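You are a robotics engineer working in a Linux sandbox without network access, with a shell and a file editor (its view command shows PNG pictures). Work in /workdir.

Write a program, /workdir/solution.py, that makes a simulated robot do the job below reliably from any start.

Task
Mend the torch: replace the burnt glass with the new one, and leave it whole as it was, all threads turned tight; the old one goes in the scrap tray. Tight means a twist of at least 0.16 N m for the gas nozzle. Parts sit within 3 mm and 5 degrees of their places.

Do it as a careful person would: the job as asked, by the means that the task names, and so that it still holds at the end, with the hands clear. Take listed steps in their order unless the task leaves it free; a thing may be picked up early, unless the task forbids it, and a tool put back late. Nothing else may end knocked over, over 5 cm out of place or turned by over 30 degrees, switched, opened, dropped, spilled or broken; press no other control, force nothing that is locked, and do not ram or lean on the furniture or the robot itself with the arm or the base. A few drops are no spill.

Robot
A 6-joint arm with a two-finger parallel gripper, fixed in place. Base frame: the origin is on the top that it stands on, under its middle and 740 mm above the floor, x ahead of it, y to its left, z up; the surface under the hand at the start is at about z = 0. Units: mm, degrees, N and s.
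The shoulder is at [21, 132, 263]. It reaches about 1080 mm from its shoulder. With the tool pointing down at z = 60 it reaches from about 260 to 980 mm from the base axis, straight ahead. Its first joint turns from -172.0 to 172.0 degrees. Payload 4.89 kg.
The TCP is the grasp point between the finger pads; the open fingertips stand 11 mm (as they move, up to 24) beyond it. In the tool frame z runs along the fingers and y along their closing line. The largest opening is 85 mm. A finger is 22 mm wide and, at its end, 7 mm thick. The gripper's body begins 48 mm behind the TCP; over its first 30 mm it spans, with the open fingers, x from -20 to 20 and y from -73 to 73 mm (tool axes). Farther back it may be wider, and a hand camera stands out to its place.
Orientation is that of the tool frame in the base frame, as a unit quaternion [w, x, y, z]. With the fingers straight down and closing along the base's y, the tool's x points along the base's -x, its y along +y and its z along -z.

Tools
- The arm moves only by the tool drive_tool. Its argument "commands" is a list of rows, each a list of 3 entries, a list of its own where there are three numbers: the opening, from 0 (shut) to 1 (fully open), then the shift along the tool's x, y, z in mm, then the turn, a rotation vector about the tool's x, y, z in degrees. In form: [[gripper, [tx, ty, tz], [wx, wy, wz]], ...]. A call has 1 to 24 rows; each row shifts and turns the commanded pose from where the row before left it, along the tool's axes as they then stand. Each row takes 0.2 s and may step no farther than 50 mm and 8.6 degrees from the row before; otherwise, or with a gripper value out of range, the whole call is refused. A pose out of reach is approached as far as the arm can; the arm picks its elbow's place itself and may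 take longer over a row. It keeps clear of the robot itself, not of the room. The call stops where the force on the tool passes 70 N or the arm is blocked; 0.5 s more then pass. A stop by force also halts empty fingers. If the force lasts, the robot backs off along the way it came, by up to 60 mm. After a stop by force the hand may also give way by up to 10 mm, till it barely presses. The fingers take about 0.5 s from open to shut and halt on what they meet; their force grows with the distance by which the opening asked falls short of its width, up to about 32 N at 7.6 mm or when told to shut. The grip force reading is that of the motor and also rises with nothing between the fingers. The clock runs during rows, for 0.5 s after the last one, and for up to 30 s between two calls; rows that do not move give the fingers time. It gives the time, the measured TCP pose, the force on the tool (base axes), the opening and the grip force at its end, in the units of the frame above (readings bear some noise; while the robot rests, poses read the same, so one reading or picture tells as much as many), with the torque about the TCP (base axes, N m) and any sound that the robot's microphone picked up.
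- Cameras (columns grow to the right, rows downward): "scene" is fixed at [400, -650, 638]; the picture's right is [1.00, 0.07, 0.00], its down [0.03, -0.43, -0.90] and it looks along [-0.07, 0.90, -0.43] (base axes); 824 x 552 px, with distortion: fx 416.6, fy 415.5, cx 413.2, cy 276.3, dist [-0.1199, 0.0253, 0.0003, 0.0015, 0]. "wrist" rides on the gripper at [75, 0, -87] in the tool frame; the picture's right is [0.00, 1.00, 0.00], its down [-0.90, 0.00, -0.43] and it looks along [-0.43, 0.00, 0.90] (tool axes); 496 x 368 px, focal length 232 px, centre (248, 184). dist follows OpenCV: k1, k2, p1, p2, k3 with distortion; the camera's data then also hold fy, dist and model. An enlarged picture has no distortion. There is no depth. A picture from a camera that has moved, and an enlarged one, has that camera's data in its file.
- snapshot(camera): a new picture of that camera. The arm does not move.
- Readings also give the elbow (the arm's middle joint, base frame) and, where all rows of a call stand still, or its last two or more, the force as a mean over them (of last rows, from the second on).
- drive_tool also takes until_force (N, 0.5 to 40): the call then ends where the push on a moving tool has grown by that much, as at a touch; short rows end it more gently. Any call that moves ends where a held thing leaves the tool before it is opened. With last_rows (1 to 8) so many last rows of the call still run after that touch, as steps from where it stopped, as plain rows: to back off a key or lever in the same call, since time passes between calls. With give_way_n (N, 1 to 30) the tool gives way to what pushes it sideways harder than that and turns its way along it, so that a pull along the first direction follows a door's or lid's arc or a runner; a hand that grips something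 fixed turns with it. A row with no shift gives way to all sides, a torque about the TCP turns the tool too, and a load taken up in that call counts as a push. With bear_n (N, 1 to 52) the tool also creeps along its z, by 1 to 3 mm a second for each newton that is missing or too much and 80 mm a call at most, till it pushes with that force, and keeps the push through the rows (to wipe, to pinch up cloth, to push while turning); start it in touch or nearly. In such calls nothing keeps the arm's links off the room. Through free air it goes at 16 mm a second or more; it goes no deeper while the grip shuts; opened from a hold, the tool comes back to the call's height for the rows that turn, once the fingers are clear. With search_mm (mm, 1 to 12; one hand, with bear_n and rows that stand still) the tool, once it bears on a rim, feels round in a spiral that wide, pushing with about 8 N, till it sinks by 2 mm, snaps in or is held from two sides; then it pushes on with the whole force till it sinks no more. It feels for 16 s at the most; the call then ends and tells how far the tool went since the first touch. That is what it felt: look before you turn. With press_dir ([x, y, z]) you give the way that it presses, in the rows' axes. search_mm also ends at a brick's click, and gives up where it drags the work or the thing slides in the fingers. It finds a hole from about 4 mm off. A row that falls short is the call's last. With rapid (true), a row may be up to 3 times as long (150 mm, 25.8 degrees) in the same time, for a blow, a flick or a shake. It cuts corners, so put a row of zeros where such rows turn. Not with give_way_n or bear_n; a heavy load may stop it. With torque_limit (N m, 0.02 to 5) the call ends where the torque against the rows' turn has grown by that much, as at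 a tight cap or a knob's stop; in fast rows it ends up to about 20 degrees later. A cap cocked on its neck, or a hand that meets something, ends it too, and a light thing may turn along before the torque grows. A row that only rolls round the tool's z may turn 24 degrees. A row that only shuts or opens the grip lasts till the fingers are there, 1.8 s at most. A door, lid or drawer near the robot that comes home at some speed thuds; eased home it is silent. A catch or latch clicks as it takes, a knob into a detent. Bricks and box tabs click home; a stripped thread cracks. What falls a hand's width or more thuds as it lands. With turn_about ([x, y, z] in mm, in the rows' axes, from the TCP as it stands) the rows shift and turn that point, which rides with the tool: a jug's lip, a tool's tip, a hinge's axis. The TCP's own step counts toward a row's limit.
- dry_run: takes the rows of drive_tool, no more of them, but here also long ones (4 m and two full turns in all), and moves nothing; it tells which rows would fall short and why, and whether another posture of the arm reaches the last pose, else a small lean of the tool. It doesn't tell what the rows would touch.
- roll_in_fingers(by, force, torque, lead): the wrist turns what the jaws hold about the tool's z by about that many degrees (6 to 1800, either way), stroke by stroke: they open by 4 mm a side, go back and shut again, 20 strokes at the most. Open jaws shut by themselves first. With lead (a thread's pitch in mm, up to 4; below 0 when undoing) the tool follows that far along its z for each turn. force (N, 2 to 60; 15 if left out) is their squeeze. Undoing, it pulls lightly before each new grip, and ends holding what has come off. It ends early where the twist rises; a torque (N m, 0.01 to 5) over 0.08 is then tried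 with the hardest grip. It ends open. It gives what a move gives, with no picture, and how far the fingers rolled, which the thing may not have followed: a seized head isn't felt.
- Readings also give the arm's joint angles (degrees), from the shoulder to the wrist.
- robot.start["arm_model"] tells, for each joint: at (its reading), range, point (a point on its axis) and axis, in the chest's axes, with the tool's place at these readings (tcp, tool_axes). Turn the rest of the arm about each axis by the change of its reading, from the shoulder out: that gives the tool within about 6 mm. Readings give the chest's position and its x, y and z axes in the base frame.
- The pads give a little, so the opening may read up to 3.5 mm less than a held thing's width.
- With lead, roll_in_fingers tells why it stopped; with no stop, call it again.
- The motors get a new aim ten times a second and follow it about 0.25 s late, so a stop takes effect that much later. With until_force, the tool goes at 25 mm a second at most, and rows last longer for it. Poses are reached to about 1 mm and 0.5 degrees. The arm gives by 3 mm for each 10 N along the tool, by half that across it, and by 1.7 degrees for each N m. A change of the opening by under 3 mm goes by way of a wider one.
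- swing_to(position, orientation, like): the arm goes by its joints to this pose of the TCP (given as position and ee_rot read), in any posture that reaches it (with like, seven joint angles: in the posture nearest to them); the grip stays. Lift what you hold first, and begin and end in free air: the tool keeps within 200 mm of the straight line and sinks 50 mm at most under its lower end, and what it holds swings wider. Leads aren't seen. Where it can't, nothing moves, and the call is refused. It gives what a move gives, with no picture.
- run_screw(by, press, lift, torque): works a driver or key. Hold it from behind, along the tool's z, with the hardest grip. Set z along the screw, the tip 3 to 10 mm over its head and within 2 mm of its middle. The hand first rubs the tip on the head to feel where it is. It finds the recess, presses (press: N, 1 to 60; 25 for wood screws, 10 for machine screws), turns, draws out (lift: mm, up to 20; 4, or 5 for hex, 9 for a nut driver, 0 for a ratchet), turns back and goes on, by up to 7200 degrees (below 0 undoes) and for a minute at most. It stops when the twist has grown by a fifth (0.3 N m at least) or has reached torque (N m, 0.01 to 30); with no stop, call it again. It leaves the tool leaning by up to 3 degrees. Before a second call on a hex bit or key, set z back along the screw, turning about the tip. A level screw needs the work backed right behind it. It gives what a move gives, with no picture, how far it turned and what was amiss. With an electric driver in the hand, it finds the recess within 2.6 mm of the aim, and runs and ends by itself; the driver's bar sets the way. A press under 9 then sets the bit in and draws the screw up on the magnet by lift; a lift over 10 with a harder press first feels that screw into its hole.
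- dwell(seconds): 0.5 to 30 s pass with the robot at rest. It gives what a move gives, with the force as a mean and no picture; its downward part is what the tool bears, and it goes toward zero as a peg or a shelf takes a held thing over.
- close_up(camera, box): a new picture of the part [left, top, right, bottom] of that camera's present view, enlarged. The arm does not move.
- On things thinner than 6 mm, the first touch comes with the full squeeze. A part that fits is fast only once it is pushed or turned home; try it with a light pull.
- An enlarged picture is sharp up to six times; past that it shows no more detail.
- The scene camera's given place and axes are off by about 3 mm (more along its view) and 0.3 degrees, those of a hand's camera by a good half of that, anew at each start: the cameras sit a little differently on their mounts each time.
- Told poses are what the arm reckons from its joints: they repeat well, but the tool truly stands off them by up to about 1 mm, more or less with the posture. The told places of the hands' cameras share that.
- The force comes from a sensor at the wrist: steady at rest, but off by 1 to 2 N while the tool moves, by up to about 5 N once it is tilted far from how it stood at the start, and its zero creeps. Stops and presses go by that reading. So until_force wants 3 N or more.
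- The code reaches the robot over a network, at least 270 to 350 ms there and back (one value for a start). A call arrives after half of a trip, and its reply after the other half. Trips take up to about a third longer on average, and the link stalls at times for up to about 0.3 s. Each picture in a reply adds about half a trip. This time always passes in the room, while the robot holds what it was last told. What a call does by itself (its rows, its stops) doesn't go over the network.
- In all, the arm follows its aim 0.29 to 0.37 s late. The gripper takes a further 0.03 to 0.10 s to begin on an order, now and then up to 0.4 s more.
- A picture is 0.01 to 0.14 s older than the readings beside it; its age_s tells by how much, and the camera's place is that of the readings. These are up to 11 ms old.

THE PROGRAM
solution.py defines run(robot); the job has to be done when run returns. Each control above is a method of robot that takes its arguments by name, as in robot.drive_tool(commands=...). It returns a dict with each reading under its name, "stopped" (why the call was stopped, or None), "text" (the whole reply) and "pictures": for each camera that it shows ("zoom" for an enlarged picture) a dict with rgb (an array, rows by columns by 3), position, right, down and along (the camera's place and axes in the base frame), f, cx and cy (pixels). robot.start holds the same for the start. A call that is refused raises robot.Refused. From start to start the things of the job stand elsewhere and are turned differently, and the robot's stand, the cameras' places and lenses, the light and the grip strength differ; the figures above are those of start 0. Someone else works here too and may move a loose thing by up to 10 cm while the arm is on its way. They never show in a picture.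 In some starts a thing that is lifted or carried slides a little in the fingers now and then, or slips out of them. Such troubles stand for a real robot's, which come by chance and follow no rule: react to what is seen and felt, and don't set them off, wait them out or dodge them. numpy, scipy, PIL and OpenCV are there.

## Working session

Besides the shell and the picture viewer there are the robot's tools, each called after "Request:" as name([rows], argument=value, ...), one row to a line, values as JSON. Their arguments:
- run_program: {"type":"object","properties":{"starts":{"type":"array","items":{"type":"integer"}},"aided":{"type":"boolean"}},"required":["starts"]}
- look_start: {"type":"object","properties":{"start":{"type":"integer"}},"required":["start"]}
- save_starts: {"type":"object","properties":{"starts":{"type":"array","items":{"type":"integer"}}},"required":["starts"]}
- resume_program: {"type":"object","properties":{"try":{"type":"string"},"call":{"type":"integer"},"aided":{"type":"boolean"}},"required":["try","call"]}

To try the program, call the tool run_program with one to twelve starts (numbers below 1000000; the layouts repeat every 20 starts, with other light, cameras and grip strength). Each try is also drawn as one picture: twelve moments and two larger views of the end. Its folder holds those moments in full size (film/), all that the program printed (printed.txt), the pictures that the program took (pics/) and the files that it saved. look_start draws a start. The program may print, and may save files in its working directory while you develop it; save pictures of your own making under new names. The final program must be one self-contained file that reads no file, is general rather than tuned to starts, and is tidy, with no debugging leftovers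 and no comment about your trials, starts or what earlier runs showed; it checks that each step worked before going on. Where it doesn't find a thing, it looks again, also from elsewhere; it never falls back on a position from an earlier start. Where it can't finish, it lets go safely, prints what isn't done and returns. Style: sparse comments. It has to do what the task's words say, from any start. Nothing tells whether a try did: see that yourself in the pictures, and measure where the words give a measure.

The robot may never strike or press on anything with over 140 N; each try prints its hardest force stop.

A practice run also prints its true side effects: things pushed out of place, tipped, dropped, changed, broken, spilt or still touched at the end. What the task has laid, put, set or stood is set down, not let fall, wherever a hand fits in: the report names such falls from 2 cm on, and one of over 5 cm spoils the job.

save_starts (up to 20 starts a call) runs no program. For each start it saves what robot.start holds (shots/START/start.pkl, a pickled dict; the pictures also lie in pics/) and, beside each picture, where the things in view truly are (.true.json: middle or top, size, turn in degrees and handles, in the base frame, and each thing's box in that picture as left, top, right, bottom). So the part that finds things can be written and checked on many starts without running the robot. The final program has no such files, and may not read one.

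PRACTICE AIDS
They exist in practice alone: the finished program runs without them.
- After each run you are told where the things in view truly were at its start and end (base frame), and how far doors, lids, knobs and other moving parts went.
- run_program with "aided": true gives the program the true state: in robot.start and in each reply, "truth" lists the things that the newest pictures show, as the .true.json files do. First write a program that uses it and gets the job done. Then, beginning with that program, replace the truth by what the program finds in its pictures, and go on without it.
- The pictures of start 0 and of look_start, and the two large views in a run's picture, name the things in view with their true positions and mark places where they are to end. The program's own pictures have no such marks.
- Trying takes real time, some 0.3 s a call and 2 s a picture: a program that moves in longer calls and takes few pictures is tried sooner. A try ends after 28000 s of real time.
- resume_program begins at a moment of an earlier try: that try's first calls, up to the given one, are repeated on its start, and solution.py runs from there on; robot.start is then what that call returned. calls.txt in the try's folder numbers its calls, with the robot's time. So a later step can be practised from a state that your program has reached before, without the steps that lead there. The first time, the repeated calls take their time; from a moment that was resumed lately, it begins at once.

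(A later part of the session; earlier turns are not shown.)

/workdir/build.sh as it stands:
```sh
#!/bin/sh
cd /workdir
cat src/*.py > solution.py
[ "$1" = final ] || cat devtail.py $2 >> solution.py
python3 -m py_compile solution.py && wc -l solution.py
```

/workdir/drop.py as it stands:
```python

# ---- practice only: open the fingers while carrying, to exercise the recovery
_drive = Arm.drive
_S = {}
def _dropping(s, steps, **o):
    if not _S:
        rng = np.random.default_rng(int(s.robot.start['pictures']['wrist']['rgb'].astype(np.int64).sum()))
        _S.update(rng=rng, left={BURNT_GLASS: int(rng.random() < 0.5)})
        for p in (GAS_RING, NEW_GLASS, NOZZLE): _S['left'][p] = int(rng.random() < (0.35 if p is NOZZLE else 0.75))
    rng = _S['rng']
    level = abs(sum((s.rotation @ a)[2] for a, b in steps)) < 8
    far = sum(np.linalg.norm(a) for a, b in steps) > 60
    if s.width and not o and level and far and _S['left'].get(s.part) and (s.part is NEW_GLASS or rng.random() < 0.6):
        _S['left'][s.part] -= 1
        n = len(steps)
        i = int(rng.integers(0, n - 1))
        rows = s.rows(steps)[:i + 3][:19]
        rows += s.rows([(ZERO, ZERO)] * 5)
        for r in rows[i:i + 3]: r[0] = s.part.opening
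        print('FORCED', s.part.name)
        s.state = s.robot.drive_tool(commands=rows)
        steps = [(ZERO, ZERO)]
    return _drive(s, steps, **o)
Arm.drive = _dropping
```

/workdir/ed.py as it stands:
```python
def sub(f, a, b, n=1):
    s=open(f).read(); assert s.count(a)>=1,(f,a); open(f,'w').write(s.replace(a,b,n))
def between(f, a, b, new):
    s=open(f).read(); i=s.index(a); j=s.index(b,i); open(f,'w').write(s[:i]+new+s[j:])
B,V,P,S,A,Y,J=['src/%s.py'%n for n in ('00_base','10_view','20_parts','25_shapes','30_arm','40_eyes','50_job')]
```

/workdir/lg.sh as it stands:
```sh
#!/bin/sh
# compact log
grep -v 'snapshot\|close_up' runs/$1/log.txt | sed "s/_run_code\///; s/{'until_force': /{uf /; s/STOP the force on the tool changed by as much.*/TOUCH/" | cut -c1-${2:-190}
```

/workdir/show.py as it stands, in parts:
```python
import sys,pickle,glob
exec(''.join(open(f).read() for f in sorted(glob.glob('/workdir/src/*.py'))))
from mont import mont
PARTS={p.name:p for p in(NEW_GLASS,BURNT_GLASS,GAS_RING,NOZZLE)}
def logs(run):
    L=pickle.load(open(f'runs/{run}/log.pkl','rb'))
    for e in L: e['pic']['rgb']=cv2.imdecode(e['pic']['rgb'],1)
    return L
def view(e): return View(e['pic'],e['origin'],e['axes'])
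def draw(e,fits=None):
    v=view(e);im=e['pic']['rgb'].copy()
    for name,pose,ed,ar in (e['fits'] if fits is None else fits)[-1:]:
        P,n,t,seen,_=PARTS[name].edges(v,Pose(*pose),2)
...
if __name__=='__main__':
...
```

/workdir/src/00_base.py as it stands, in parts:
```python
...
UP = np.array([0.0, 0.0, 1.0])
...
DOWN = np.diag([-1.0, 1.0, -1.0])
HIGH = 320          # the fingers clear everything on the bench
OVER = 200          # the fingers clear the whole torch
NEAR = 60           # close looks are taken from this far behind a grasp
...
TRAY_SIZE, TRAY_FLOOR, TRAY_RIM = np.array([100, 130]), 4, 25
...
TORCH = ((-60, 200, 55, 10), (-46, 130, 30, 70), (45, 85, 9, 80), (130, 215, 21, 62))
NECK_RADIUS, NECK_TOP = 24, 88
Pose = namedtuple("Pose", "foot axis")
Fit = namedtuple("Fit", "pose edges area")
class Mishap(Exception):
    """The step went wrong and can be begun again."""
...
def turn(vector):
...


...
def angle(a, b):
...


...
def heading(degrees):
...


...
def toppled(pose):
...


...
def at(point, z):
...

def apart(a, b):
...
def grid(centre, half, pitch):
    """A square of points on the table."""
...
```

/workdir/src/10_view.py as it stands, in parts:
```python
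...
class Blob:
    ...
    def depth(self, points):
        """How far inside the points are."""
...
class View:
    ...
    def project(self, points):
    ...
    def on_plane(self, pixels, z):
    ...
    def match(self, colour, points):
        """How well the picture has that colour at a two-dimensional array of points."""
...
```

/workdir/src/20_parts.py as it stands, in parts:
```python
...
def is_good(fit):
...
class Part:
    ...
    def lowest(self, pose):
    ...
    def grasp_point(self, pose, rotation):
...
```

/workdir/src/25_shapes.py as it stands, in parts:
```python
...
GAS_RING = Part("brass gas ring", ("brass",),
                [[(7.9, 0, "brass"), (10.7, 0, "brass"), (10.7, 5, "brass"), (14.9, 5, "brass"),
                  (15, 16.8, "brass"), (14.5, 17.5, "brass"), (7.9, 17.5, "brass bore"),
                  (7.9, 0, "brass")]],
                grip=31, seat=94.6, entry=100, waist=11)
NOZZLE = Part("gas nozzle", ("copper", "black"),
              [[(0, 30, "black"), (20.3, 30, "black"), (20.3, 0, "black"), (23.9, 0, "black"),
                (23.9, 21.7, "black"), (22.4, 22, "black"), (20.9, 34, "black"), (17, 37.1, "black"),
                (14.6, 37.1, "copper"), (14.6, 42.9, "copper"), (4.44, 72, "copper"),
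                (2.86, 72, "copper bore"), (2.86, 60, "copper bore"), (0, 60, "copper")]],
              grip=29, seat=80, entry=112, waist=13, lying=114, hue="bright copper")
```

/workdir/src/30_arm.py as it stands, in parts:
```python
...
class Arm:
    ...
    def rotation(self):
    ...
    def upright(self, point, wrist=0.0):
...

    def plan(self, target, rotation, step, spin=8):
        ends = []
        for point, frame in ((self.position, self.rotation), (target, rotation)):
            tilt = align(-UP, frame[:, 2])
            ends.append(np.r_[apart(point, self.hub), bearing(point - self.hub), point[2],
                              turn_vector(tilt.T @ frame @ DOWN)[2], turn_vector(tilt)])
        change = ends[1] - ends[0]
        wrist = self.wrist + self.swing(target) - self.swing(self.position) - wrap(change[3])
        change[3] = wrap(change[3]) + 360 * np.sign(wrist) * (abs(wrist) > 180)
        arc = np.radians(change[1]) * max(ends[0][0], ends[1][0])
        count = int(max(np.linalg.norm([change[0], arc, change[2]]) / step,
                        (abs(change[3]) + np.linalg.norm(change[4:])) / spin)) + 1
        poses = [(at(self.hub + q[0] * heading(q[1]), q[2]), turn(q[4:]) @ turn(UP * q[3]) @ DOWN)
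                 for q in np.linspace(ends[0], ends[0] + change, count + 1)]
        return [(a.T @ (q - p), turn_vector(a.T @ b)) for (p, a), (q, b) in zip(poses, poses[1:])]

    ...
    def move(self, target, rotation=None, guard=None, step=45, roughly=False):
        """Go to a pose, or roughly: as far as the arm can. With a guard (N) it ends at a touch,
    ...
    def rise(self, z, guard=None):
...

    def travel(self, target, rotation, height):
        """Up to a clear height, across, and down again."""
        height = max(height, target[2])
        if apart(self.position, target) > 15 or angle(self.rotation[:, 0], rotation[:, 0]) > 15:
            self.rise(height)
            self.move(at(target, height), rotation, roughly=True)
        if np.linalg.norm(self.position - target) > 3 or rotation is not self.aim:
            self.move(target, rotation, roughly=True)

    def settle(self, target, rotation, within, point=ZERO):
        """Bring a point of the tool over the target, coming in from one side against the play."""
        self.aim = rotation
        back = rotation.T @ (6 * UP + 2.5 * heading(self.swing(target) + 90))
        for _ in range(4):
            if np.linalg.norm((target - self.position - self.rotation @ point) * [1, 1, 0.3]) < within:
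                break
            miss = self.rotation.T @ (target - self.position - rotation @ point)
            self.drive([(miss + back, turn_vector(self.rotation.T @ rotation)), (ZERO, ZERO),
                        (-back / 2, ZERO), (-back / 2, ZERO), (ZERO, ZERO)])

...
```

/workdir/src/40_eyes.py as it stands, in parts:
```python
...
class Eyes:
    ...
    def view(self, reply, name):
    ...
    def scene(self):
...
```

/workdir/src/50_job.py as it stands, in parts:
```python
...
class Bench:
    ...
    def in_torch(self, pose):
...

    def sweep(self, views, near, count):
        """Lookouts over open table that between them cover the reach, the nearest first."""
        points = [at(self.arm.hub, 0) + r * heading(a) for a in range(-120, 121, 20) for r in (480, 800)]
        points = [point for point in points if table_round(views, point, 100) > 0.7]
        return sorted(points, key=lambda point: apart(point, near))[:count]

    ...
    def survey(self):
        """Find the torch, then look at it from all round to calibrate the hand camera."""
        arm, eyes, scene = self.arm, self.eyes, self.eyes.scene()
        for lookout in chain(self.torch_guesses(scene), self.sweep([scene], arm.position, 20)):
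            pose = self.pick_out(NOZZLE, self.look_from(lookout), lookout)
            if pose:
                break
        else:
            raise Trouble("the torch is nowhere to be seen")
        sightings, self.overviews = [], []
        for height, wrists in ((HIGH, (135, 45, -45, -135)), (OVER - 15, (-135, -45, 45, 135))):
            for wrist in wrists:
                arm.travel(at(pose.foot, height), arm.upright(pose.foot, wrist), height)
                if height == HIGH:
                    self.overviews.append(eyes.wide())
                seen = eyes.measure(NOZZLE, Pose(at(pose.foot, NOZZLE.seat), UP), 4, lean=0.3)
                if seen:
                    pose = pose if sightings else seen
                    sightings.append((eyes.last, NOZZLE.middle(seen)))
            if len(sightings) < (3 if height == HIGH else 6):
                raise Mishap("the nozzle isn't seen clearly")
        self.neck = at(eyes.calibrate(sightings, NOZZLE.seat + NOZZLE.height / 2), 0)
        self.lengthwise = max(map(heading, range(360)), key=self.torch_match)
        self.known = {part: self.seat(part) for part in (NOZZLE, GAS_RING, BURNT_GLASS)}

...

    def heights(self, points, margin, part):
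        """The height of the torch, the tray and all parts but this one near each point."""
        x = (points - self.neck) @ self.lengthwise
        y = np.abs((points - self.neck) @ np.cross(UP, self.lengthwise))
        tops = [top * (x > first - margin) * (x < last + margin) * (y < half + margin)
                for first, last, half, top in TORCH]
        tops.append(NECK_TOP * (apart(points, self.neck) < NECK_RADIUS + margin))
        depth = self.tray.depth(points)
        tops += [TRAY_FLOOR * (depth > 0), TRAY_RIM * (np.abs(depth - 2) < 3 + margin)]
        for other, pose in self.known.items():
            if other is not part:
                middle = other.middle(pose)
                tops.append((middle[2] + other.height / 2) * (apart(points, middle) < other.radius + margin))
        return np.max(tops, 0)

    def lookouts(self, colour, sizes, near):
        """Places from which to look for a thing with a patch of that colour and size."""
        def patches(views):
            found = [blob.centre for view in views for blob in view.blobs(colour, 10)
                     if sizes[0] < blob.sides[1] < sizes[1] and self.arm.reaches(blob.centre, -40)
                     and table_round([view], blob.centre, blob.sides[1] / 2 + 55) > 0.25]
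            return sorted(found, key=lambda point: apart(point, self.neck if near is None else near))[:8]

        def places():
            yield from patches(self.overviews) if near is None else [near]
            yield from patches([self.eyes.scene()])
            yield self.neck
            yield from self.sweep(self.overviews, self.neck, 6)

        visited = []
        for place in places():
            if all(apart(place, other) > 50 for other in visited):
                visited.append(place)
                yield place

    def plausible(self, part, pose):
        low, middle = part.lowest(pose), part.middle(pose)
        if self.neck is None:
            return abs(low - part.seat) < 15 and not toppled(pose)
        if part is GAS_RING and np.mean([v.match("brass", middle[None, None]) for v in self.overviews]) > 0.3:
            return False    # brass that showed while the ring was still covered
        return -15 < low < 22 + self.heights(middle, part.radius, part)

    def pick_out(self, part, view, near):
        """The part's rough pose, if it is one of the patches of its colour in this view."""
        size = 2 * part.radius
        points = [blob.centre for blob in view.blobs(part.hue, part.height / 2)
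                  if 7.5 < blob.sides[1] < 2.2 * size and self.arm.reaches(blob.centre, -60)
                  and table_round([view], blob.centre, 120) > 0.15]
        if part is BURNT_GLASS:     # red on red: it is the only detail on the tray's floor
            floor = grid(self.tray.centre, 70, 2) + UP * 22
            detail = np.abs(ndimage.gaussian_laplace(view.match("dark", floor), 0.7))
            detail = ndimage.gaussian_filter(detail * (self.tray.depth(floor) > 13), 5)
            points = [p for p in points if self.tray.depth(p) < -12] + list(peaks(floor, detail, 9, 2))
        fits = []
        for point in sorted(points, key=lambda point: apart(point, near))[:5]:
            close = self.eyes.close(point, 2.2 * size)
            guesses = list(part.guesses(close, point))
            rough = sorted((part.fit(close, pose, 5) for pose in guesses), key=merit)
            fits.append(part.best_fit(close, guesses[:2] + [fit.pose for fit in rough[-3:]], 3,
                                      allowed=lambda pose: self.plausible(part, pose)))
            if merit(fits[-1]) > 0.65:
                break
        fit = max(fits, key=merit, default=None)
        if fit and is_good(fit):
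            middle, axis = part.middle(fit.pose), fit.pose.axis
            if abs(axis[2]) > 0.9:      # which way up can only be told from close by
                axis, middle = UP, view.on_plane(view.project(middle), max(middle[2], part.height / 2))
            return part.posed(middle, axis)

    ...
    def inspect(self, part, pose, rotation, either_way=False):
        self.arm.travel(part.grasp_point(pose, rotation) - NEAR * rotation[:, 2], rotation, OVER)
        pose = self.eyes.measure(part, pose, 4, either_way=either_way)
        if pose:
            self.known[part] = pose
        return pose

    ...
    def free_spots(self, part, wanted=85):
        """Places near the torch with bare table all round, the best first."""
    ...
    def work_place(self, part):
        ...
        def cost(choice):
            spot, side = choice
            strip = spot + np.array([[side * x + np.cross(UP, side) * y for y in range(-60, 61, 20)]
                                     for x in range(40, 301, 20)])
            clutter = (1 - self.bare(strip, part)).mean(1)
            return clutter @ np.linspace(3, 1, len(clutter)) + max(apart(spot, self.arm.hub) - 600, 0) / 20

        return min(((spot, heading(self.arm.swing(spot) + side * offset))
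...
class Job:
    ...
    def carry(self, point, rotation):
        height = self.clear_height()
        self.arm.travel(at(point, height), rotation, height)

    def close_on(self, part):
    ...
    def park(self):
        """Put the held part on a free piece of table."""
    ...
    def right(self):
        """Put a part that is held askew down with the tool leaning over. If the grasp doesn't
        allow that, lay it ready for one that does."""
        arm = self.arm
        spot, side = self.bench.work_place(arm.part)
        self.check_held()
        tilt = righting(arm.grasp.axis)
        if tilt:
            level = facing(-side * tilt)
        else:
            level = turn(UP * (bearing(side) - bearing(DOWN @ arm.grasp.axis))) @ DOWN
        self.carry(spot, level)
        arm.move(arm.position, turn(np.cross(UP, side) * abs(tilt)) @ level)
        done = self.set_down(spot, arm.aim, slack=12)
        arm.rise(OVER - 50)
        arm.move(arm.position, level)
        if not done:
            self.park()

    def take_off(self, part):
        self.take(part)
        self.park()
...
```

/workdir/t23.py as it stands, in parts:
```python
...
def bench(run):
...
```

```bash
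cd /workdir && cat > e1.py <<'EOF'
from ed import *
sub(A,'''    def plan(self, target, rotation, step, spin=8):
        ends = []''','''    def path(self, target, rotation, step, spin=8):
        """The points and rotations on the way to a pose."""
        ends = []''')
sub(A,'''        poses = [(at(self.hub + q[0] * heading(q[1]), q[2]), turn(q[4:]) @ turn(UP * q[3]) @ DOWN)
                 for q in np.linspace(ends[0], ends[0] + change, count + 1)]
        return [(a.T''','''        return [(at(self.hub + q[0] * heading(q[1]), q[2]), turn(q[4:]) @ turn(UP * q[3]) @ DOWN)
                for q in np.linspace(ends[0], ends[0] + change, count + 1)]

    def plan(self, target, rotation, step, spin=8):
        poses = self.path(target, rotation, step, spin)
        return [(a.T''')
between(A,'    def travel(self','    def settle','''    def travel(self, target, rotation, height, guard=None):
        """Up to a clear height, across, and down again, the last with that guard."""
        height = max(height, target[2])
        if apart(self.position, target) > 15 or angle(self.rotation[:, 0], rotation[:, 0]) > 15:
            self.rise(height)
            self.move(at(target, height), rotation, roughly=True)
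        if np.linalg.norm(self.position - target) > 3 or rotation is not self.aim:
            if self.move(target, rotation, guard, roughly=True):
                raise Mishap("something is in the way of the hand")

''')
between(J,'    def heights(self','        depth = self.tray.depth(points)','''    def torch_heights(self, points, margin):
        x = (points - self.neck) @ self.lengthwise
        y = np.abs((points - self.neck) @ np.cross(UP, self.lengthwise))
        tops = [top * (x > first - margin) * (x < last + margin) * (y < half + margin)
                for first, last, half, top in TORCH]
        return np.max(tops + [NECK_TOP * (apart(points, self.neck) < NECK_RADIUS + margin)], 0)

    def heights(self, points, margin, part):
        """The height of the torch, the tray and all parts but this one near each point."""
''')
sub(J,'''        tops += [TRAY_FLOOR * (depth > 0), TRAY_RIM * (np.abs(depth - 2) < 3 + margin)]
''','''        tops = [self.torch_heights(points, margin), TRAY_FLOOR * (depth > 0),
                TRAY_RIM * (np.abs(depth - 2) < 3 + margin)]
''')
sub(J,'''    def lookouts(self, colour''','''    def travel(self, target, rotation, height, guard=None):
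        """Go across at that height, or high up if the way leads by some large thing or unseen ground."""
        points = grid(self.neck, 900, 10)
        flat = np.max([view.match(colour, points) for view in self.overviews for colour in ("table", "red")], 0)
        large = ndimage.binary_opening((flat < 0.5) & (self.torch_heights(points, 30) == 0), np.ones((11, 11)))
        way = np.array([point for point, _ in self.arm.path(target, rotation, 20)])
        room = apart(way[:, None], points[large]).min(1, initial=np.inf)
        wanted = np.clip(np.minimum(apart(way, way[0]), apart(way, way[-1])) / 2, 0, 70)
        self.arm.travel(target, rotation, HIGH if (room < wanted).any() else height, guard)

    def lookouts(self, colour''')
sub(J,'''            yield from patches([self.eyes.scene()])
            yield self.neck
            yield from self.sweep(self.overviews, self.neck, 6)
''','''            scene = self.eyes.scene()
            yield from patches([scene])
            yield self.neck
            yield from self.sweep(self.overviews + [scene], self.neck)
''')
sub(J,'def sweep(self, views, near, count):','def sweep(self, views, near):')
sub(J,'apart(point, near))[:count]','apart(point, near))')
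sub(J,'self.sweep([scene], arm.position, 20)','self.sweep([scene], arm.position)')
between(J,'    def plausible','    def pick_out','''    def plausible(self, part, pose, view):
        low, middle = part.lowest(pose), part.middle(pose)
        if self.neck is None:
            return abs(low - part.seat) < 15 and not toppled(pose)
        if part is GAS_RING:        # brass that showed while the ring was still covered is something else
            sight = np.array([[view.on_plane(view.project(middle), z) for z in range(0, 70, 5)]])
            if np.mean([overview.match("brass", sight) for overview in self.overviews], 0).max() > 0.4:
                return False
        return self.torch_heights(middle, -5) - 18 < low < self.heights(middle, part.radius, part) + 22

''')
sub(J,'allowed=lambda pose: self.plausible(part, pose)))','allowed=lambda pose: self.plausible(part, pose, close)))')
sub(J,'''        self.arm.travel(part.grasp_point(pose, rotation) - NEAR * rotation[:, 2], rotation, OVER)
''','''        guard = None if self.in_torch(pose) else 10
        self.travel(part.grasp_point(pose, rotation) - NEAR * rotation[:, 2], rotation, OVER, guard)
''')
sub(J,'''        self.arm.travel(at(point, height), rotation, height)
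''','''        self.bench.travel(at(point, height), rotation, height)
''')
sub(J,'''            return clutter @ np.linspace(3, 1, len(clutter)) + max(apart(spot, self.arm.hub) - 600, 0) / 20
''','''            far = max(apart(spot, self.arm.hub) - 600, 0) / 20
            failed = sum(apart(point, spot) < 40 for point, _ in self.mishaps)
            return clutter @ np.linspace(3, 1, len(clutter)) + far + 4 * failed
''')
sub(J,'''        if not done:
            self.park()

    def take_off''','''        if not done:
            self.bench.mishaps.append((spot, level))
            self.park()

    def take_off''')
EOF
python3 e1.py && ./build.sh dev drop.py && cat > t24.py <<'EOF'
from t23 import *
import types
b,L=bench('029_start79')
class E: pass
for k,e in enumerate(L):
    if 'pick_out' in e['tag'] and e['fits'] and e['fits'][-1][0]=='brass gas ring':
        name,pose,ed,ar=e['fits'][-1]; pose=Pose(*pose)
        if is_good(Fit(pose,ed,ar)):
            v=view(e); m=GAS_RING.middle(pose)
            sight = np.array([[v.on_plane(v.project(m), z) for z in range(0, 70, 5)]])
            br=np.mean([o.match("brass", sight) for o in b.overviews], 0).max()
            print(k,m.round(),'brass %.2f'%br,'torch',b.torch_heights(m,-5),b.plausible(GAS_RING,pose,v))
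EOF
python3 t24.py
```

```text
1426 solution.py
34 [ 255. -477.   16.] brass 1.00 torch 62 False
35 [ 258. -439.   17.] brass 1.00 torch 62 False
39 [ 246. -443.   16.] brass 1.00 torch 62 False
40 [ 247. -481.   13.] brass 1.00 torch 62 False
46 [ 248. -443.   16.] brass 1.00 torch 62 False
47 [ 247. -479.   20.] brass 1.00 torch 62 False
55 [ 259. -445.    8.] brass 1.00 torch 62 False
56 [ 255. -483.   12.] brass 1.00 torch 62 False
59 [ 245. -443.   16.] brass 1.00 torch 62 False
60 [ 242. -477.   27.] brass 1.00 torch 62 False
67 [ 246. -443.   16.] brass 1.00 torch 62 False
68 [ 246. -478.   26.] brass 1.00 torch 62 False
75 [ 243. -443.   16.] brass 1.00 torch 62 False
76 [ 246. -481.   11.] brass 1.00 torch 62 False
81 [ 243. -476.   18.] brass 1.00 torch 62 False
82 [ 246. -442.   12.] brass 1.00 torch 62 False
88 [ 244. -476.   22.] brass 1.00 torch 62 False
100 [ 257. -444.   11.] brass 1.00 torch 62 False
102 [ 246. -443.   15.] brass 1.00 torch 62 False
103 [ 245. -480.   14.] brass 1.00 torch 62 False
108 [ 243. -476.   19.] brass 1.00 torch 62 False
109 [ 246. -442.   14.] brass 1.00 torch 62 False
115 [ 249. -444.   11.] brass 1.00 torch 62 False
116 [ 244. -477.   26.] brass 1.00 torch 62 False
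122 [ 244. -444.   15.] brass 1.00 torch 62 False
129 [ 246. -443.   15.] brass 1.00 torch 62 False
130 [ 246. -481.   12.] brass 1.00 torch 62 False
147 [ 251. -484.   17.] brass 1.00 torch 62 False
149 [ 243. -477.   18.] brass 1.00 torch 62 False
156 [ 244. -476.   20.] brass 1.00 torch 62 False
157 [ 246. -443.   14.] brass 1.00 torch 62 False
162 [ 246. -444.   12.] brass 1.00 torch 62 False
169 [ 244. -443.   16.] brass 1.00 torch 62 False
170 [ 245. -476.   30.] brass 1.00 torch 62 False
176 [ 246. -443.   16.] brass 1.00 torch 62 False
177 [ 247. -481.   12.] brass 1.00 torch 62 False
194 [ 261. -490.    4.] brass 1.00 torch 62 False
196 [ 247. -477.    9.] brass 1.00 torch 62 False
197 [ 244. -439.   15.] brass 1.00 torch 62 False
202 [ 246. -443.   19.] brass 1.00 torch 62 False
203 [ 245. -482.   12.] brass 1.00 torch 62 False
209 [ -56. -486.   18.] brass 0.25 torch 0 True
219 [ 249. -476.   20.] brass 1.00 torch 62 False
225 [ 245. -476.   18.] brass 1.00 torch 62 False
226 [ 246. -443.   12.] brass 1.00 torch 62 False
232 [ 247. -476.   19.] brass 1.00 torch 62 False
233 [ 246. -443.   13.] brass 1.00 torch 62 False
245 [ 235. -498.    6.] brass 0.98 torch 10 False
248 [ 244. -439.   14.] brass 1.00 torch 62 False
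250 [ 244. -443.   17.] brass 1.00 torch 62 False
251 [ 246. -482.   11.] brass 1.00 torch 62 False
```

```bash
cd /workdir && cat > t25.py <<'EOF'
from t23 import *
import os
from multiprocessing import Pool
def one(run):
    out=[]
    try: b,L=bench(run)
    except Exception as x: return [run+' skip']
    n=bad=0
    for k,e in enumerate(L):
        if 'pick_out' in e['tag'] and e['fits'] and k>12:
            name,pose,ed,ar=e['fits'][-1]; pose=Pose(*pose); p=PARTS[name]; t=e['truth'].get(name)
            if t and is_good(Fit(pose,ed,ar)) and apart(p.middle(pose),np.array(t['centre']))<15:
                n+=1; b.known={}
                if not b.plausible(p,pose,view(e)) and p.lowest(pose)<30+b.torch_heights(p.middle(pose),p.radius): out.append(f'{run} {k} {name} rejected {p.middle(pose).round()} {t["centre"]}')
    # travel
    calls=[]
    b.arm.travel=lambda t,r,h,g=None: calls.append(h)
    b.arm.state=dict(b.arm.state); res=[]
    T=L[20]['truth']; b.known={}
    spots=[('tray',b.tray.centre),('new',np.array(T['new glass']['centre']))]+[('spot',s) for s in b.free_spots(NOZZLE)]
    for name,s in spots:
        b.arm.state['position']=at(b.neck,140); b.travel(at(s,140),b.arm.upright(s),140)
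        if calls[-1]>140: out.append(f'{run} {name} {apart(s,b.neck):.0f} HIGH')
    return out+[n]
runs=[os.path.basename(d) for b in ('021','028','029') for d in sorted(glob.glob(f'runs/{b}_start*'))]
with Pool(4) as p: R_=p.map(one,runs)
print(sum(r[-1] for r in R_ if isinstance(r[-1],int)),'true fits')
for r in R_:
    for x in r:
        if not isinstance(x,int): print(x)
b,L=bench('029_start74'); calls=[]
b.arm.travel=lambda t,r,h,g=None: calls.append(h); b.arm.state=dict(b.arm.state)
for e in L:
    if 'check_held' in e['tag'] and e['fits'] and e['fits'][-1][0]=='new glass': pass
print([ (k,e['truth']['new glass']['centre']) for k,e in enumerate(L) if 'inspect' in e['tag'] and e['fits'] and e['fits'][-1][0]=='new glass'])
EOF
nproc; time python3 t25.py
```

```text
2
284 true fits
029_start74 196 brass gas ring rejected [442.  21.  -6.] [439.0, 22.0, 15.0]
[(39, [257.0, 295.0, 9.0]), (45, [215.0, 325.0, 9.0]), (57, [-14.0, 405.0, 15.0]), (58, [-14.0, 405.0, 15.0]), (66, [480.0, 301.0, 15.0]), (67, [480.0, 301.0, 15.0]), (75, [494.0, 299.0, 9.0]), (80, [370.0, 155.0, 91.0]), (81, [370.0, 155.0, 91.0]), (86, [370.0, 155.0, 91.0])]
real	0m18.203s
user	0m32.717s
sys	0m1.191s
```

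```bash
cd /workdir && cat > t26.py <<'EOF'
from t23 import *
b,L=bench('029_start74'); calls=[]
b.arm.travel=lambda t,r,h,g=None: calls.append(h); b.arm.state=dict(b.arm.state)
for a,t in (((-14,405),b.neck),((-14,405),(494,299)),((257,295),b.neck),((480,301),b.neck)):
    b.arm.state['position']=at(a,140); t=at(t,140); b.travel(t,b.arm.upright(t),140); print(a,t,calls[-1])
EOF
python3 t26.py
```

```text
(-14, 405) [370. 155. 140.] 140
(-14, 405) [494. 299. 140.] 320
(257, 295) [370. 155. 140.] 140
(480, 301) [370. 155. 140.] 140
```

Request:
run_program(starts=[74,79,70,77,78,81,82,83,84,85,86,87], aided=true)

```text
start 74: the program ran to its end; ended at 857 s after 413 calls; force stops 0; side effects: none; picture: runs/030_start74/film.png
truly, at the start (base frame, mm): new glass middle [257.0, 295.0, 9.0], turned -49.0 degrees; gas nozzle middle [370.0, 155.0, 116.0], turned 0.0 degrees; scrap top [660.0, 85.0, 4.0], turned -31.0 degrees; leaflet middle [455.0, 518.0, 133.0], turned 12.0 degrees
truly, at the end (base frame, mm): gas nozzle middle [370.0, 155.0, 116.0], turned 140.0 degrees; burnt glass middle [660.0, 85.0, 13.0], turned -3.0 degrees; scrap top [660.0, 85.0, 4.0], turned -31.0 degrees; scrap tray middle [660.0, 85.0, 13.0], turned -31.0 degrees; leaflet middle [455.0, 518.0, 133.0], turned 12.0 degrees
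While taking off the gas ring: the brass gas ring slipped out of the fingers.
FORCED burnt glass
While putting the burnt glass in the scrap tray: the burnt glass slipped out of the fingers.
FORCED new glass
While fitting the new glass: the new glass slipped out of the fingers.
FORCED brass gas ring
While fitting the gas ring: the brass gas ring slipped out of the fingers.
FORCED gas nozzle
While screwing the gas nozzle tight: the gas nozzle slipped out of the fingers.
The torch is mended.
calls 413 pics 112 real 1279

start 79: the program ran to its end; ended at 345 s after 137 calls; force stops 0; side effects: lh ring on the floor; picture: runs/030_start79/film.png
truly, at the start (base frame, mm): new glass middle [181.0, -888.0, 9.0], turned 41.0 degrees; gas nozzle middle [245.0, -630.0, 116.0], turned 90.0 degrees; scrap top [292.0, -303.0, 4.0], turned 104.0 degrees; leaflet middle [-102.0, -505.0, 133.0], turned 72.0 degrees
truly, at the end (base frame, mm): new glass middle [181.0, -888.0, 9.0], turned 41.0 degrees; gas nozzle middle [99.0, -631.0, 36.0], turned 108.0 degrees; burnt glass middle [245.0, -630.0, 91.0], turned 90.0 degrees; scrap top [292.0, -303.0, 4.0], turned 104.0 degrees
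FORCED brass gas ring
While taking off the gas ring: the brass gas ring slipped out of the fingers.
Gave up taking off the gas ring: the brass gas ring is nowhere to be seen.
Not done: taking off the gas ring; putting the burnt glass in the scrap tray; fitting the new glass; fitting the gas ring; screwing the gas nozzle tight.
calls 137 pics 69 real 450

start 70: the program ran to its end; ended at 775 s after 330 calls; force stops 0; side effects: lh burnt on the floor; lh burnt was dropped, not set down; picture: runs/030_start70/film.png
truly, at the start (base frame, mm): new glass middle [405.0, 332.0, 9.0], turned -40.0 degrees; gas nozzle middle [520.0, 255.0, 116.0], turned 0.0 degrees; scrap top [843.0, 254.0, 4.0], turned 31.0 degrees; leaflet middle [522.0, 494.0, 133.0], turned 2.0 degrees
truly, at the end (base frame, mm): gas nozzle middle [520.0, 255.0, 116.0], turned 25.0 degrees; scrap top [843.0, 254.0, 4.0], turned 31.0 degrees; leaflet middle [522.0, 494.0, 133.0], turned 2.0 degrees
FORCED brass gas ring
While taking off the gas ring: the brass gas ring slipped out of the fingers.
FORCED burnt glass
While putting the burnt glass in the scrap tray: the burnt glass slipped out of the fingers.
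Gave up putting the burnt glass in the scrap tray: the burnt glass is nowhere to be seen.
FORCED new glass
While fitting the new glass: the new glass slipped out of the fingers.
Not done: putting the burnt glass in the scrap tray.
calls 330 pics 132 real 1206

start 77: the program ran to its end; ended at 318 s after 108 calls; force stops 0; side effects: lh nozzle on the floor; picture: runs/030_start77/film.png
truly, at the start (base frame, mm): new glass middle [471.0, 27.0, 9.0], turned 103.0 degrees; gas nozzle middle [520.0, 205.0, 116.0], turned 0.0 degrees; scrap top [823.0, 259.0, 4.0], turned 3.0 degrees
truly, at the end (base frame, mm): new glass middle [471.0, 27.0, 9.0], turned 103.0 degrees; brass gas ring middle [520.0, 205.0, 103.0], turned 0.0 degrees; burnt glass middle [520.0, 205.0, 91.0], turned 0.0 degrees; scrap top [823.0, 259.0, 4.0], turned 3.0 degrees; swab carton middle [30.0, 590.0, 23.0], turned 7.0 degrees
FORCED gas nozzle
While taking off the gas nozzle: the gas nozzle slipped out of the fingers.
Gave up taking off the gas nozzle: the gas nozzle is nowhere to be seen.
Not done: taking off the gas nozzle; taking off the gas ring; putting the burnt glass in the scrap tray; fitting the new glass; fitting the gas ring; screwing the gas nozzle tight.
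calls 108 pics 58 real 402

start 78: the program ran to its end; ended at 397 s after 137 calls; force stops 1, the hardest at 70 N; side effects: lh nozzle on the floor; picture: runs/030_start78/film.png
truly, at the start (base frame, mm): new glass middle [505.0, 80.0, 9.0], turned -111.0 degrees; gas nozzle middle [570.0, 205.0, 116.0], turned 0.0 degrees; scrap top [915.0, 294.0, 4.0], turned 7.0 degrees
truly, at the end (base frame, mm): new glass middle [505.0, 80.0, 9.0], turned -111.0 degrees; brass gas ring middle [570.0, 204.0, 103.0], turned 1.0 degrees; gas nozzle middle [585.0, 186.0, -721.0], turned 19.0 degrees; burnt glass middle [570.0, 204.0, 91.0], turned 1.0 degrees; scrap top [915.0, 294.0, 4.0], turned 7.0 degrees; swab carton middle [80.0, 590.0, 23.0], turned 7.0 degrees
While taking off the gas nozzle: the gas nozzle slipped in the fingers.
While taking off the gas nozzle: the hand met something.
While taking off the gas nozzle: the gas nozzle slipped out of the fingers.
FORCED gas nozzle
While taking off the gas nozzle: the gas nozzle slipped out of the fingers.
Gave up taking off the gas nozzle: the gas nozzle is nowhere to be seen.
Not done: taking off the gas nozzle; taking off the gas ring; putting the burnt glass in the scrap tray; fitting the new glass; fitting the gas ring; screwing the gas nozzle tight.
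calls 137 pics 64 real 576

start 81: the program ran to its end; ended at 592 s after 238 calls; force stops 0; side effects: none; picture: runs/030_start81/film.png
truly, at the start (base frame, mm): new glass middle [367.0, 184.0, 9.0], turned -123.0 degrees; gas nozzle middle [470.0, 205.0, 116.0], turned 0.0 degrees; scrap top [786.0, 230.0, 4.0], turned -27.0 degrees; leaflet middle [410.0, 539.0, 133.0], turned -11.0 degrees; swab carton middle [-20.0, 590.0, 23.0], turned 7.0 degrees
truly, at the end (base frame, mm): new glass middle [206.0, 198.0, 9.0], turned 21.0 degrees; brass gas ring middle [455.0, 349.0, 9.0], turned 34.0 degrees; gas nozzle middle [470.0, 60.0, 36.0], turned 5.0 degrees; burnt glass middle [786.0, 230.0, 13.0], turned -4.0 degrees; scrap top [786.0, 230.0, 4.0], turned -27.0 degrees; swab carton middle [-20.0, 590.0, 23.0], turned 7.0 degrees
FORCED brass gas ring
While taking off the gas ring: the brass gas ring slipped out of the fingers.
While taking off the gas ring: the brass gas ring slipped out of the fingers.
FORCED new glass
While fitting the new glass: the new glass slipped out of the fingers.
While fitting the new glass: the new glass isn't between the fingers.
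Gave up fitting the new glass: the new glass is nowhere to be seen.
Not done: fitting the new glass; fitting the gas ring; screwing the gas nozzle tight.
calls 238 pics 91 real 861

start 82: the program ran to its end; ended at 640 s after 303 calls; force stops 0; side effects: none; picture: runs/030_start82/film.png
truly, at the start (base frame, mm): new glass middle [625.0, 67.0, 9.0], turned -172.0 degrees; gas nozzle middle [470.0, 205.0, 116.0], turned 0.0 degrees; scrap top [774.0, 171.0, 4.0], turned -17.0 degrees
truly, at the end (base frame, mm): gas nozzle middle [470.0, 205.0, 116.0], turned 24.0 degrees; burnt glass middle [773.0, 171.0, 13.0], turned -11.0 degrees; scrap top [774.0, 171.0, 4.0], turned -17.0 degrees; leaflet middle [372.0, 504.0, 133.0], turned -12.0 degrees; scrap tray middle [774.0, 171.0, 13.0], turned -17.0 degrees
FORCED brass gas ring
While taking off the gas ring: the brass gas ring slipped out of the fingers.
FORCED burnt glass
While putting the burnt glass in the scrap tray: the burnt glass slipped out of the fingers.
While fitting the new glass: the new glass slipped out of the fingers.
FORCED new glass
While fitting the new glass: the new glass slipped out of the fingers.
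While fitting the new glass: the new glass isn't between the fingers.
The torch is mended.
calls 303 pics 83 real 1063

start 83: the program ran to its end; ended at 574 s after 255 calls; force stops 0; side effects: none; picture: runs/030_start83/film.png
truly, at the start (base frame, mm): new glass middle [545.0, 105.0, 9.0], turned 9.0 degrees; gas nozzle middle [520.0, 205.0, 116.0], turned 0.0 degrees; scrap top [844.0, 222.0, 4.0], turned -13.0 degrees; leaflet middle [508.0, 490.0, 133.0], turned 18.0 degrees
truly, at the end (base frame, mm): gas nozzle middle [520.0, 205.0, 116.0], turned 29.0 degrees; burnt glass middle [843.0, 222.0, 13.0], turned -3.0 degrees; scrap top [844.0, 222.0, 4.0], turned -13.0 degrees; leaflet middle [508.0, 490.0, 133.0], turned 18.0 degrees
FORCED brass gas ring
While taking off the gas ring: the brass gas ring slipped out of the fingers.
FORCED new glass
While fitting the new glass: the new glass slipped out of the fingers.
The torch is mended.
calls 255 pics 64 real 972

start 84: the program ran to its end; ended at 484 s after 229 calls; force stops 0; side effects: none; picture: runs/030_start84/film.png
truly, at the start (base frame, mm): new glass middle [305.0, 134.0, 9.0], turned -101.0 degrees; gas nozzle middle [570.0, 255.0, 116.0], turned 0.0 degrees; scrap top [890.0, 303.0, 4.0], turned 33.0 degrees
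truly, at the end (base frame, mm): gas nozzle middle [570.0, 255.0, 116.0], turned 24.0 degrees; burnt glass middle [890.0, 303.0, 13.0], turned -2.0 degrees; scrap top [890.0, 303.0, 4.0], turned 33.0 degrees; leaflet middle [541.0, 583.0, 133.0], turned 11.0 degrees
FORCED brass gas ring
While taking off the gas ring: the brass gas ring slipped out of the fingers.
The torch is mended.
calls 229 pics 60 real 816

start 85: the program ran to its end; ended at 762 s after 358 calls; force stops 0; side effects: none; picture: runs/030_start85/film.png
truly, at the start (base frame, mm): new glass middle [484.0, 0.0, 9.0], turned -106.0 degrees; gas nozzle middle [470.0, 155.0, 116.0], turned 0.0 degrees; scrap top [746.0, 335.0, 4.0], turned 0.0 degrees; leaflet middle [372.0, 431.0, 133.0], turned 7.0 degrees
truly, at the end (base frame, mm): gas nozzle middle [470.0, 155.0, 116.0], turned -135.0 degrees; burnt glass middle [739.0, 340.0, 19.0], turned -74.0 degrees; scrap top [746.0, 335.0, 4.0], turned 0.0 degrees; leaflet middle [372.0, 431.0, 133.0], turned 7.0 degrees
FORCED gas nozzle
While taking off the gas nozzle: the gas nozzle slipped out of the fingers.
FORCED brass gas ring
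While taking off the gas ring: the brass gas ring slipped out of the fingers.
FORCED burnt glass
While putting the burnt glass in the scrap tray: the burnt glass slipped out of the fingers.
The torch is mended.
calls 358 pics 94 real 1170

start 86: the program ran to its end; ended at 598 s after 286 calls; force stops 0; side effects: none; picture: runs/030_start86/film.png
truly, at the start (base frame, mm): new glass middle [298.0, 332.0, 9.0], turned -41.0 degrees; gas nozzle middle [470.0, 155.0, 116.0], turned 0.0 degrees; scrap top [779.0, 284.0, 4.0], turned -18.0 degrees
truly, at the end (base frame, mm): gas nozzle middle [470.0, 155.0, 116.0], turned 21.0 degrees; burnt glass middle [775.0, 284.0, 13.0], turned 27.0 degrees; scrap top [779.0, 284.0, 4.0], turned -18.0 degrees; leaflet middle [492.0, 496.0, 133.0], turned 6.0 degrees
While taking off the gas ring: the brass gas ring slipped out of the fingers.
FORCED brass gas ring
While taking off the gas ring: the brass gas ring slipped out of the fingers.
FORCED burnt glass
While putting the burnt glass in the scrap tray: the burnt glass slipped out of the fingers.
FORCED new glass
While fitting the new glass: the new glass slipped out of the fingers.
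The torch is mended.
calls 286 pics 77 real 998

start 87: the program ran to its end; ended at 524 s after 235 calls; force stops 0; side effects: none; picture: runs/030_start87/film.png
truly, at the start (base frame, mm): new glass middle [213.0, 299.0, 13.0], turned -54.0 degrees; gas nozzle middle [420.0, 255.0, 116.0], turned 0.0 degrees; scrap top [745.0, 199.0, 4.0], turned -11.0 degrees; leaflet middle [340.0, 535.0, 133.0], turned 15.0 degrees
truly, at the end (base frame, mm): gas nozzle middle [420.0, 255.0, 116.0], turned 37.0 degrees; burnt glass middle [745.0, 199.0, 13.0], turned -12.0 degrees; scrap top [745.0, 199.0, 4.0], turned -11.0 degrees; leaflet middle [340.0, 535.0, 133.0], turned 15.0 degrees
FORCED new glass
While fitting the new glass: the new glass slipped out of the fingers.
The torch is mended.
calls 235 pics 60 real 895
```

```bash
cd /workdir && ./lg.sh 030_start78 210 | sed -n '/unscrew/,$p' | grep -v '^ *fit.*e 0.[0-4]' | sed -n '14,75p' | cut -c1-200
```

```text
51 126.4 pick/unscrew/regrip/roll 15  [570.0, 205.5, 113.2] j7 160.1 F [0.2, 0.1, -0.1] Tz -0.02 w 65.5  
52 128.2 unscrew/regrip/close_on/grip 2  [570.1, 205.6, 113.7] j7 160.1 F [0.4, -0.5, 0.0] Tz 0.0 w 48.0  
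53 132.3 take/pick/unscrew/roll 15 {'torque_limit': 0.9} [570.2, 205.3, 115.0] j7 -160.1 F [0.5, -0.4, 0.9] Tz -0.02 w 48.0  
54 134.3 take/pick/unscrew/move 5 {uf 6} [569.9, 205.4, 123.3] j7 -160.2 F [0.3, 0.5, -1.4] Tz -0.01 w 48.0  
55 137.2 take_off/take/pick/move 1 {uf 10} [570.0, 205.4, 151.6] j7 -160.4 F [0.2, -1.4, 0.7] Tz -0.03 w 27.3  
56 138.5 travel/travel/rise/move 4  [569.6, 205.3, 155.0] j7 -160.4 F [-0.5, -0.7, 0.0] Tz -0.01 w 25.0 {'stopped in row 3': 'the force on the tool passed its limit at 70 N (the readings are from afte
57 140.1 travel/travel/rise/move 4  [569.8, 205.1, 198.4] j7 -160.6 F [0.4, 0.0, 0.5] Tz 0.0 w 0.0 {'stopped in row 4': 'the held thing left the tool; the commanded pose is now the measured one'} STOP
58 142.0 attempt/free_hand/let_go/grip 2  [569.9, 205.1, 196.4] j7 -160.6 F [0.4, 0.0, 0.7] Tz -0.01 w 65.1  
59 143.8 find/look_from/rise/move 4  [569.6, 204.5, 320.3] j7 -160.4 F [0.2, -0.3, -0.3] Tz -0.01 w 65.1  
60 149.2 take/find/look_from/move 22  [569.7, 205.0, 320.4] j7 0.3 F [0.5, 0.2, -0.4] Tz -0.04 w 65.1  
    fit 20 gas nozzle [570.25 205.67 119.84] lean 0.4 e 0.91 a 0.84 ([570.0, 205.0, 121.0], 0)
63 154.4 inspect/travel/travel/move 5  [570.8, 205.8, 172.8] j7 -0.3 F [0.5, 0.1, 0.1] Tz -0.01 w 65.1  
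    fit 21 gas nozzle [570.02 205.56 120.55] lean 0.1 e 0.85 a 0.85 ([570.0, 205.0, 121.0], 0)
65 156.7 take_off/take/pick/move 2  [570.5, 205.4, 158.7] j7 0.3 F [0.1, -0.4, 0.1] Tz -0.01 w 65.1  
66 159.7 take_off/take/pick/move 10 {uf 6} [570.1, 205.1, 114.0] j7 -0.4 F [0.5, 0.3, 0.3] Tz 0.0 w 65.1  
    fit 22 gas nozzle [569.86 205.35 120.53] lean 0.1 e 0.75 a 0.95 ([570.0, 205.0, 121.0], 0)
68 162.9 take/pick/close_on/grip 2  [570.2, 205.3, 114.2] j7 -0.4 F [0.5, 0.3, 0.5] Tz -0.02 w 46.8  
69 164.6 take/pick/unscrew/roll 8 {'torque_limit': 0.9} [569.7, 205.1, 113.5] j7 -47.8 F [-1.5, -2.7, 0.3] Tz 0.02 w 48.0 {'stopped in row 4': 'the torque grew by the amount asked; the commanded pose 
70 166.1 take/pick/unscrew/move 5 {uf 6} [569.7, 205.1, 113.5] j7 -47.1 F [0.0, -0.6, -0.1] Tz 0.02 w 48.0 {'stopped in row 3': "the force on the tool changed by as much as was asked; the commanded po
71 167.7 pick/unscrew/regrip/grip 2  [570.3, 205.9, 113.4] j7 -47.0 F [0.2, -0.3, -0.1] Tz 0.01 w 65.1  
72 170.8 pick/unscrew/regrip/roll 10  [570.3, 206.0, 113.2] j7 160.0 F [0.1, -0.4, -0.2] Tz -0.02 w 65.1  
73 172.8 unscrew/regrip/close_on/grip 2  [570.6, 205.5, 113.7] j7 160.0 F [0.2, -0.6, 0.2] Tz 0.01 w 47.6  
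74 176.8 take/pick/unscrew/roll 15 {'torque_limit': 0.9} [570.4, 205.2, 114.1] j7 -160.2 F [0.7, -0.3, -0.1] Tz 0.0 w 47.2  
75 178.8 take/pick/unscrew/move 5 {uf 6} [570.5, 205.7, 122.7] j7 -160.0 F [0.2, 0.0, -2.0] Tz 0.0 w 47.2  
76 181.0 take_off/take/pick/move 1 {uf 10} [570.4, 205.5, 151.1] j7 -160.0 F [0.2, -0.1, -1.6] Tz -0.04 w 47.2  
77 182.4 travel/travel/rise/move 2  [570.4, 205.5, 165.1] j7 -160.0 F [0.2, -0.2, -1.7] Tz -0.04 w 47.2  
78 186.2 carry/travel/travel/move 10  [604.7, 60.4, 164.8] j7 -149.8 F [-0.1, 0.1, -0.5] Tz -0.01 w 0.0 {'heard': 'thud, thud, thud'} 
79 187.5 carry/travel/travel/move 1  [604.7, 60.4, 164.8] j7 -149.8 F [0.1, 0.2, -0.4] Tz -0.02 w 0.0  
80 189.3 attempt/free_hand/let_go/grip 2  [604.7, 60.4, 164.8] j7 -149.8 F [0.3, 0.4, -0.6] Tz -0.01 w 64.7  
81 190.7 attempt/free_hand/rise/move 2  [604.4, 60.9, 200.4] j7 -150.1 F [0.7, 0.1, -0.2] Tz -0.01 w 64.7  
82 192.5 find/look_from/rise/move 4  [604.8, 60.7, 319.8] j7 -149.7 F [0.1, -0.4, -0.2] Tz -0.03 w 64.7  
83 197.6 take/find/look_from/move 20  [604.6, 60.7, 319.5] j7 -0.2 F [0.3, 0.0, -0.1] Tz -0.02 w 64.7  
88 205.6 take/find/look_from/move 8  [600.3, 336.5, 320.2] j7 -0.2 F [0.1, -1.0, 0.1] Tz -0.03 w 64.7  
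    fit 30 gas nozzle [567.56 212.17 121.54] lean 4.4 e 0.56 a 0.25 ([585.0, 186.0, -721.0], 114)
    fit 31 gas nozzle [549.74 498.86  -0.41] lean 103.0 e 0.50 a 0.51 ([585.0, 186.0, -721.0], 114)
94 216.9 take/find/look_from/move 5  [569.7, 204.8, 320.1] j7 0.0 F [0.0, 0.1, -0.1] Tz -0.02 w 64.7  
    fit 34 gas nozzle [564.19 203.91 125.44] lean 5.1 e 0.58 a 0.17 ([585.0, 186.0, -721.0], 114)
100 227.7 take/find/look_from/move 3  [511.3, 164.4, 319.9] j7 0.0 F [0.1, 0.2, 0.0] Tz -0.01 w 64.7  
    fit 39 gas nozzle [559.22 201.55 126.36] lean 8.6 e 0.56 a 0.22 ([585.0, 186.0, -721.0], 114)
    fit 41 gas nozzle [387.58 547.27  23.37] lean 118.4 e 0.55 a 0.49 ([585.0, 186.0, -721.0], 114)
106 238.8 take/find/look_from/move 5  [428.1, 308.5, 320.2] j7 0.0 F [0.3, -1.2, -0.4] Tz -0.01 w 64.7  
112 252.8 take/find/look_from/move 9  [540.3, -0.2, 320.4] j7 -0.4 F [0.6, 0.4, -0.3] Tz -0.02 w 64.7  
116 262.8 take/find/look_from/move 11  [813.0, 272.9, 319.9] j7 0.2 F [0.2, -0.8, -0.1] Tz 0.0 w 64.7  
    fit 51 gas nozzle [653.34 462.75  20.91] lean 127.7 e 0.53 a 0.12 ([585.0, 186.0, -721.0], 114)
119 289.1 take/find/look_from/move 15 {uf 10} [299.7, 415.2, 319.6] j7 -0.2 F [0.5, 0.1, -0.2] Tz 0.0 w 64.7  
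126 333.9 take/find/look_from/move 20 {uf 10} [858.9, -1.0, 320.9] j7 0.0 F [0.3, 0.0, -0.3] Tz 0.0 w 64.7  
128 371.1 take/find/look_from/move 24 {uf 10} [200.4, 484.9, 317.5] j7 0.3 F [1.6, -0.1, 0.2] Tz 0.02 w 64.7  
129 374.5 take/find/look_from/move 2 {uf 10} [143.7, 472.8, 320.5] j7 0.2 F [0.7, -0.3, -0.1] Tz 0.01 w 64.7  
133 387.1 take/find/look_from/move 4 {uf 10} [-23.7, 473.2, 320.2] j7 0.2 F [0.9, -0.3, -0.1] Tz 0.02 w 64.7  
135 395.0 take/find/look_from/move 10 {uf 10} [38.9, 611.3, 320.0] j7 1.0 F [0.1, -0.1, -0.2] Tz 0.01 w 64.7 {'stopped in row 5': "the force on the tool changed by as much as was asked; the commanded 
136 396.4 take/find/look_from/move 2  [27.2, 583.3, 320.7] j7 1.5 F [0.8, 0.3, -0.1] Tz 0.01 w 64.7  
```

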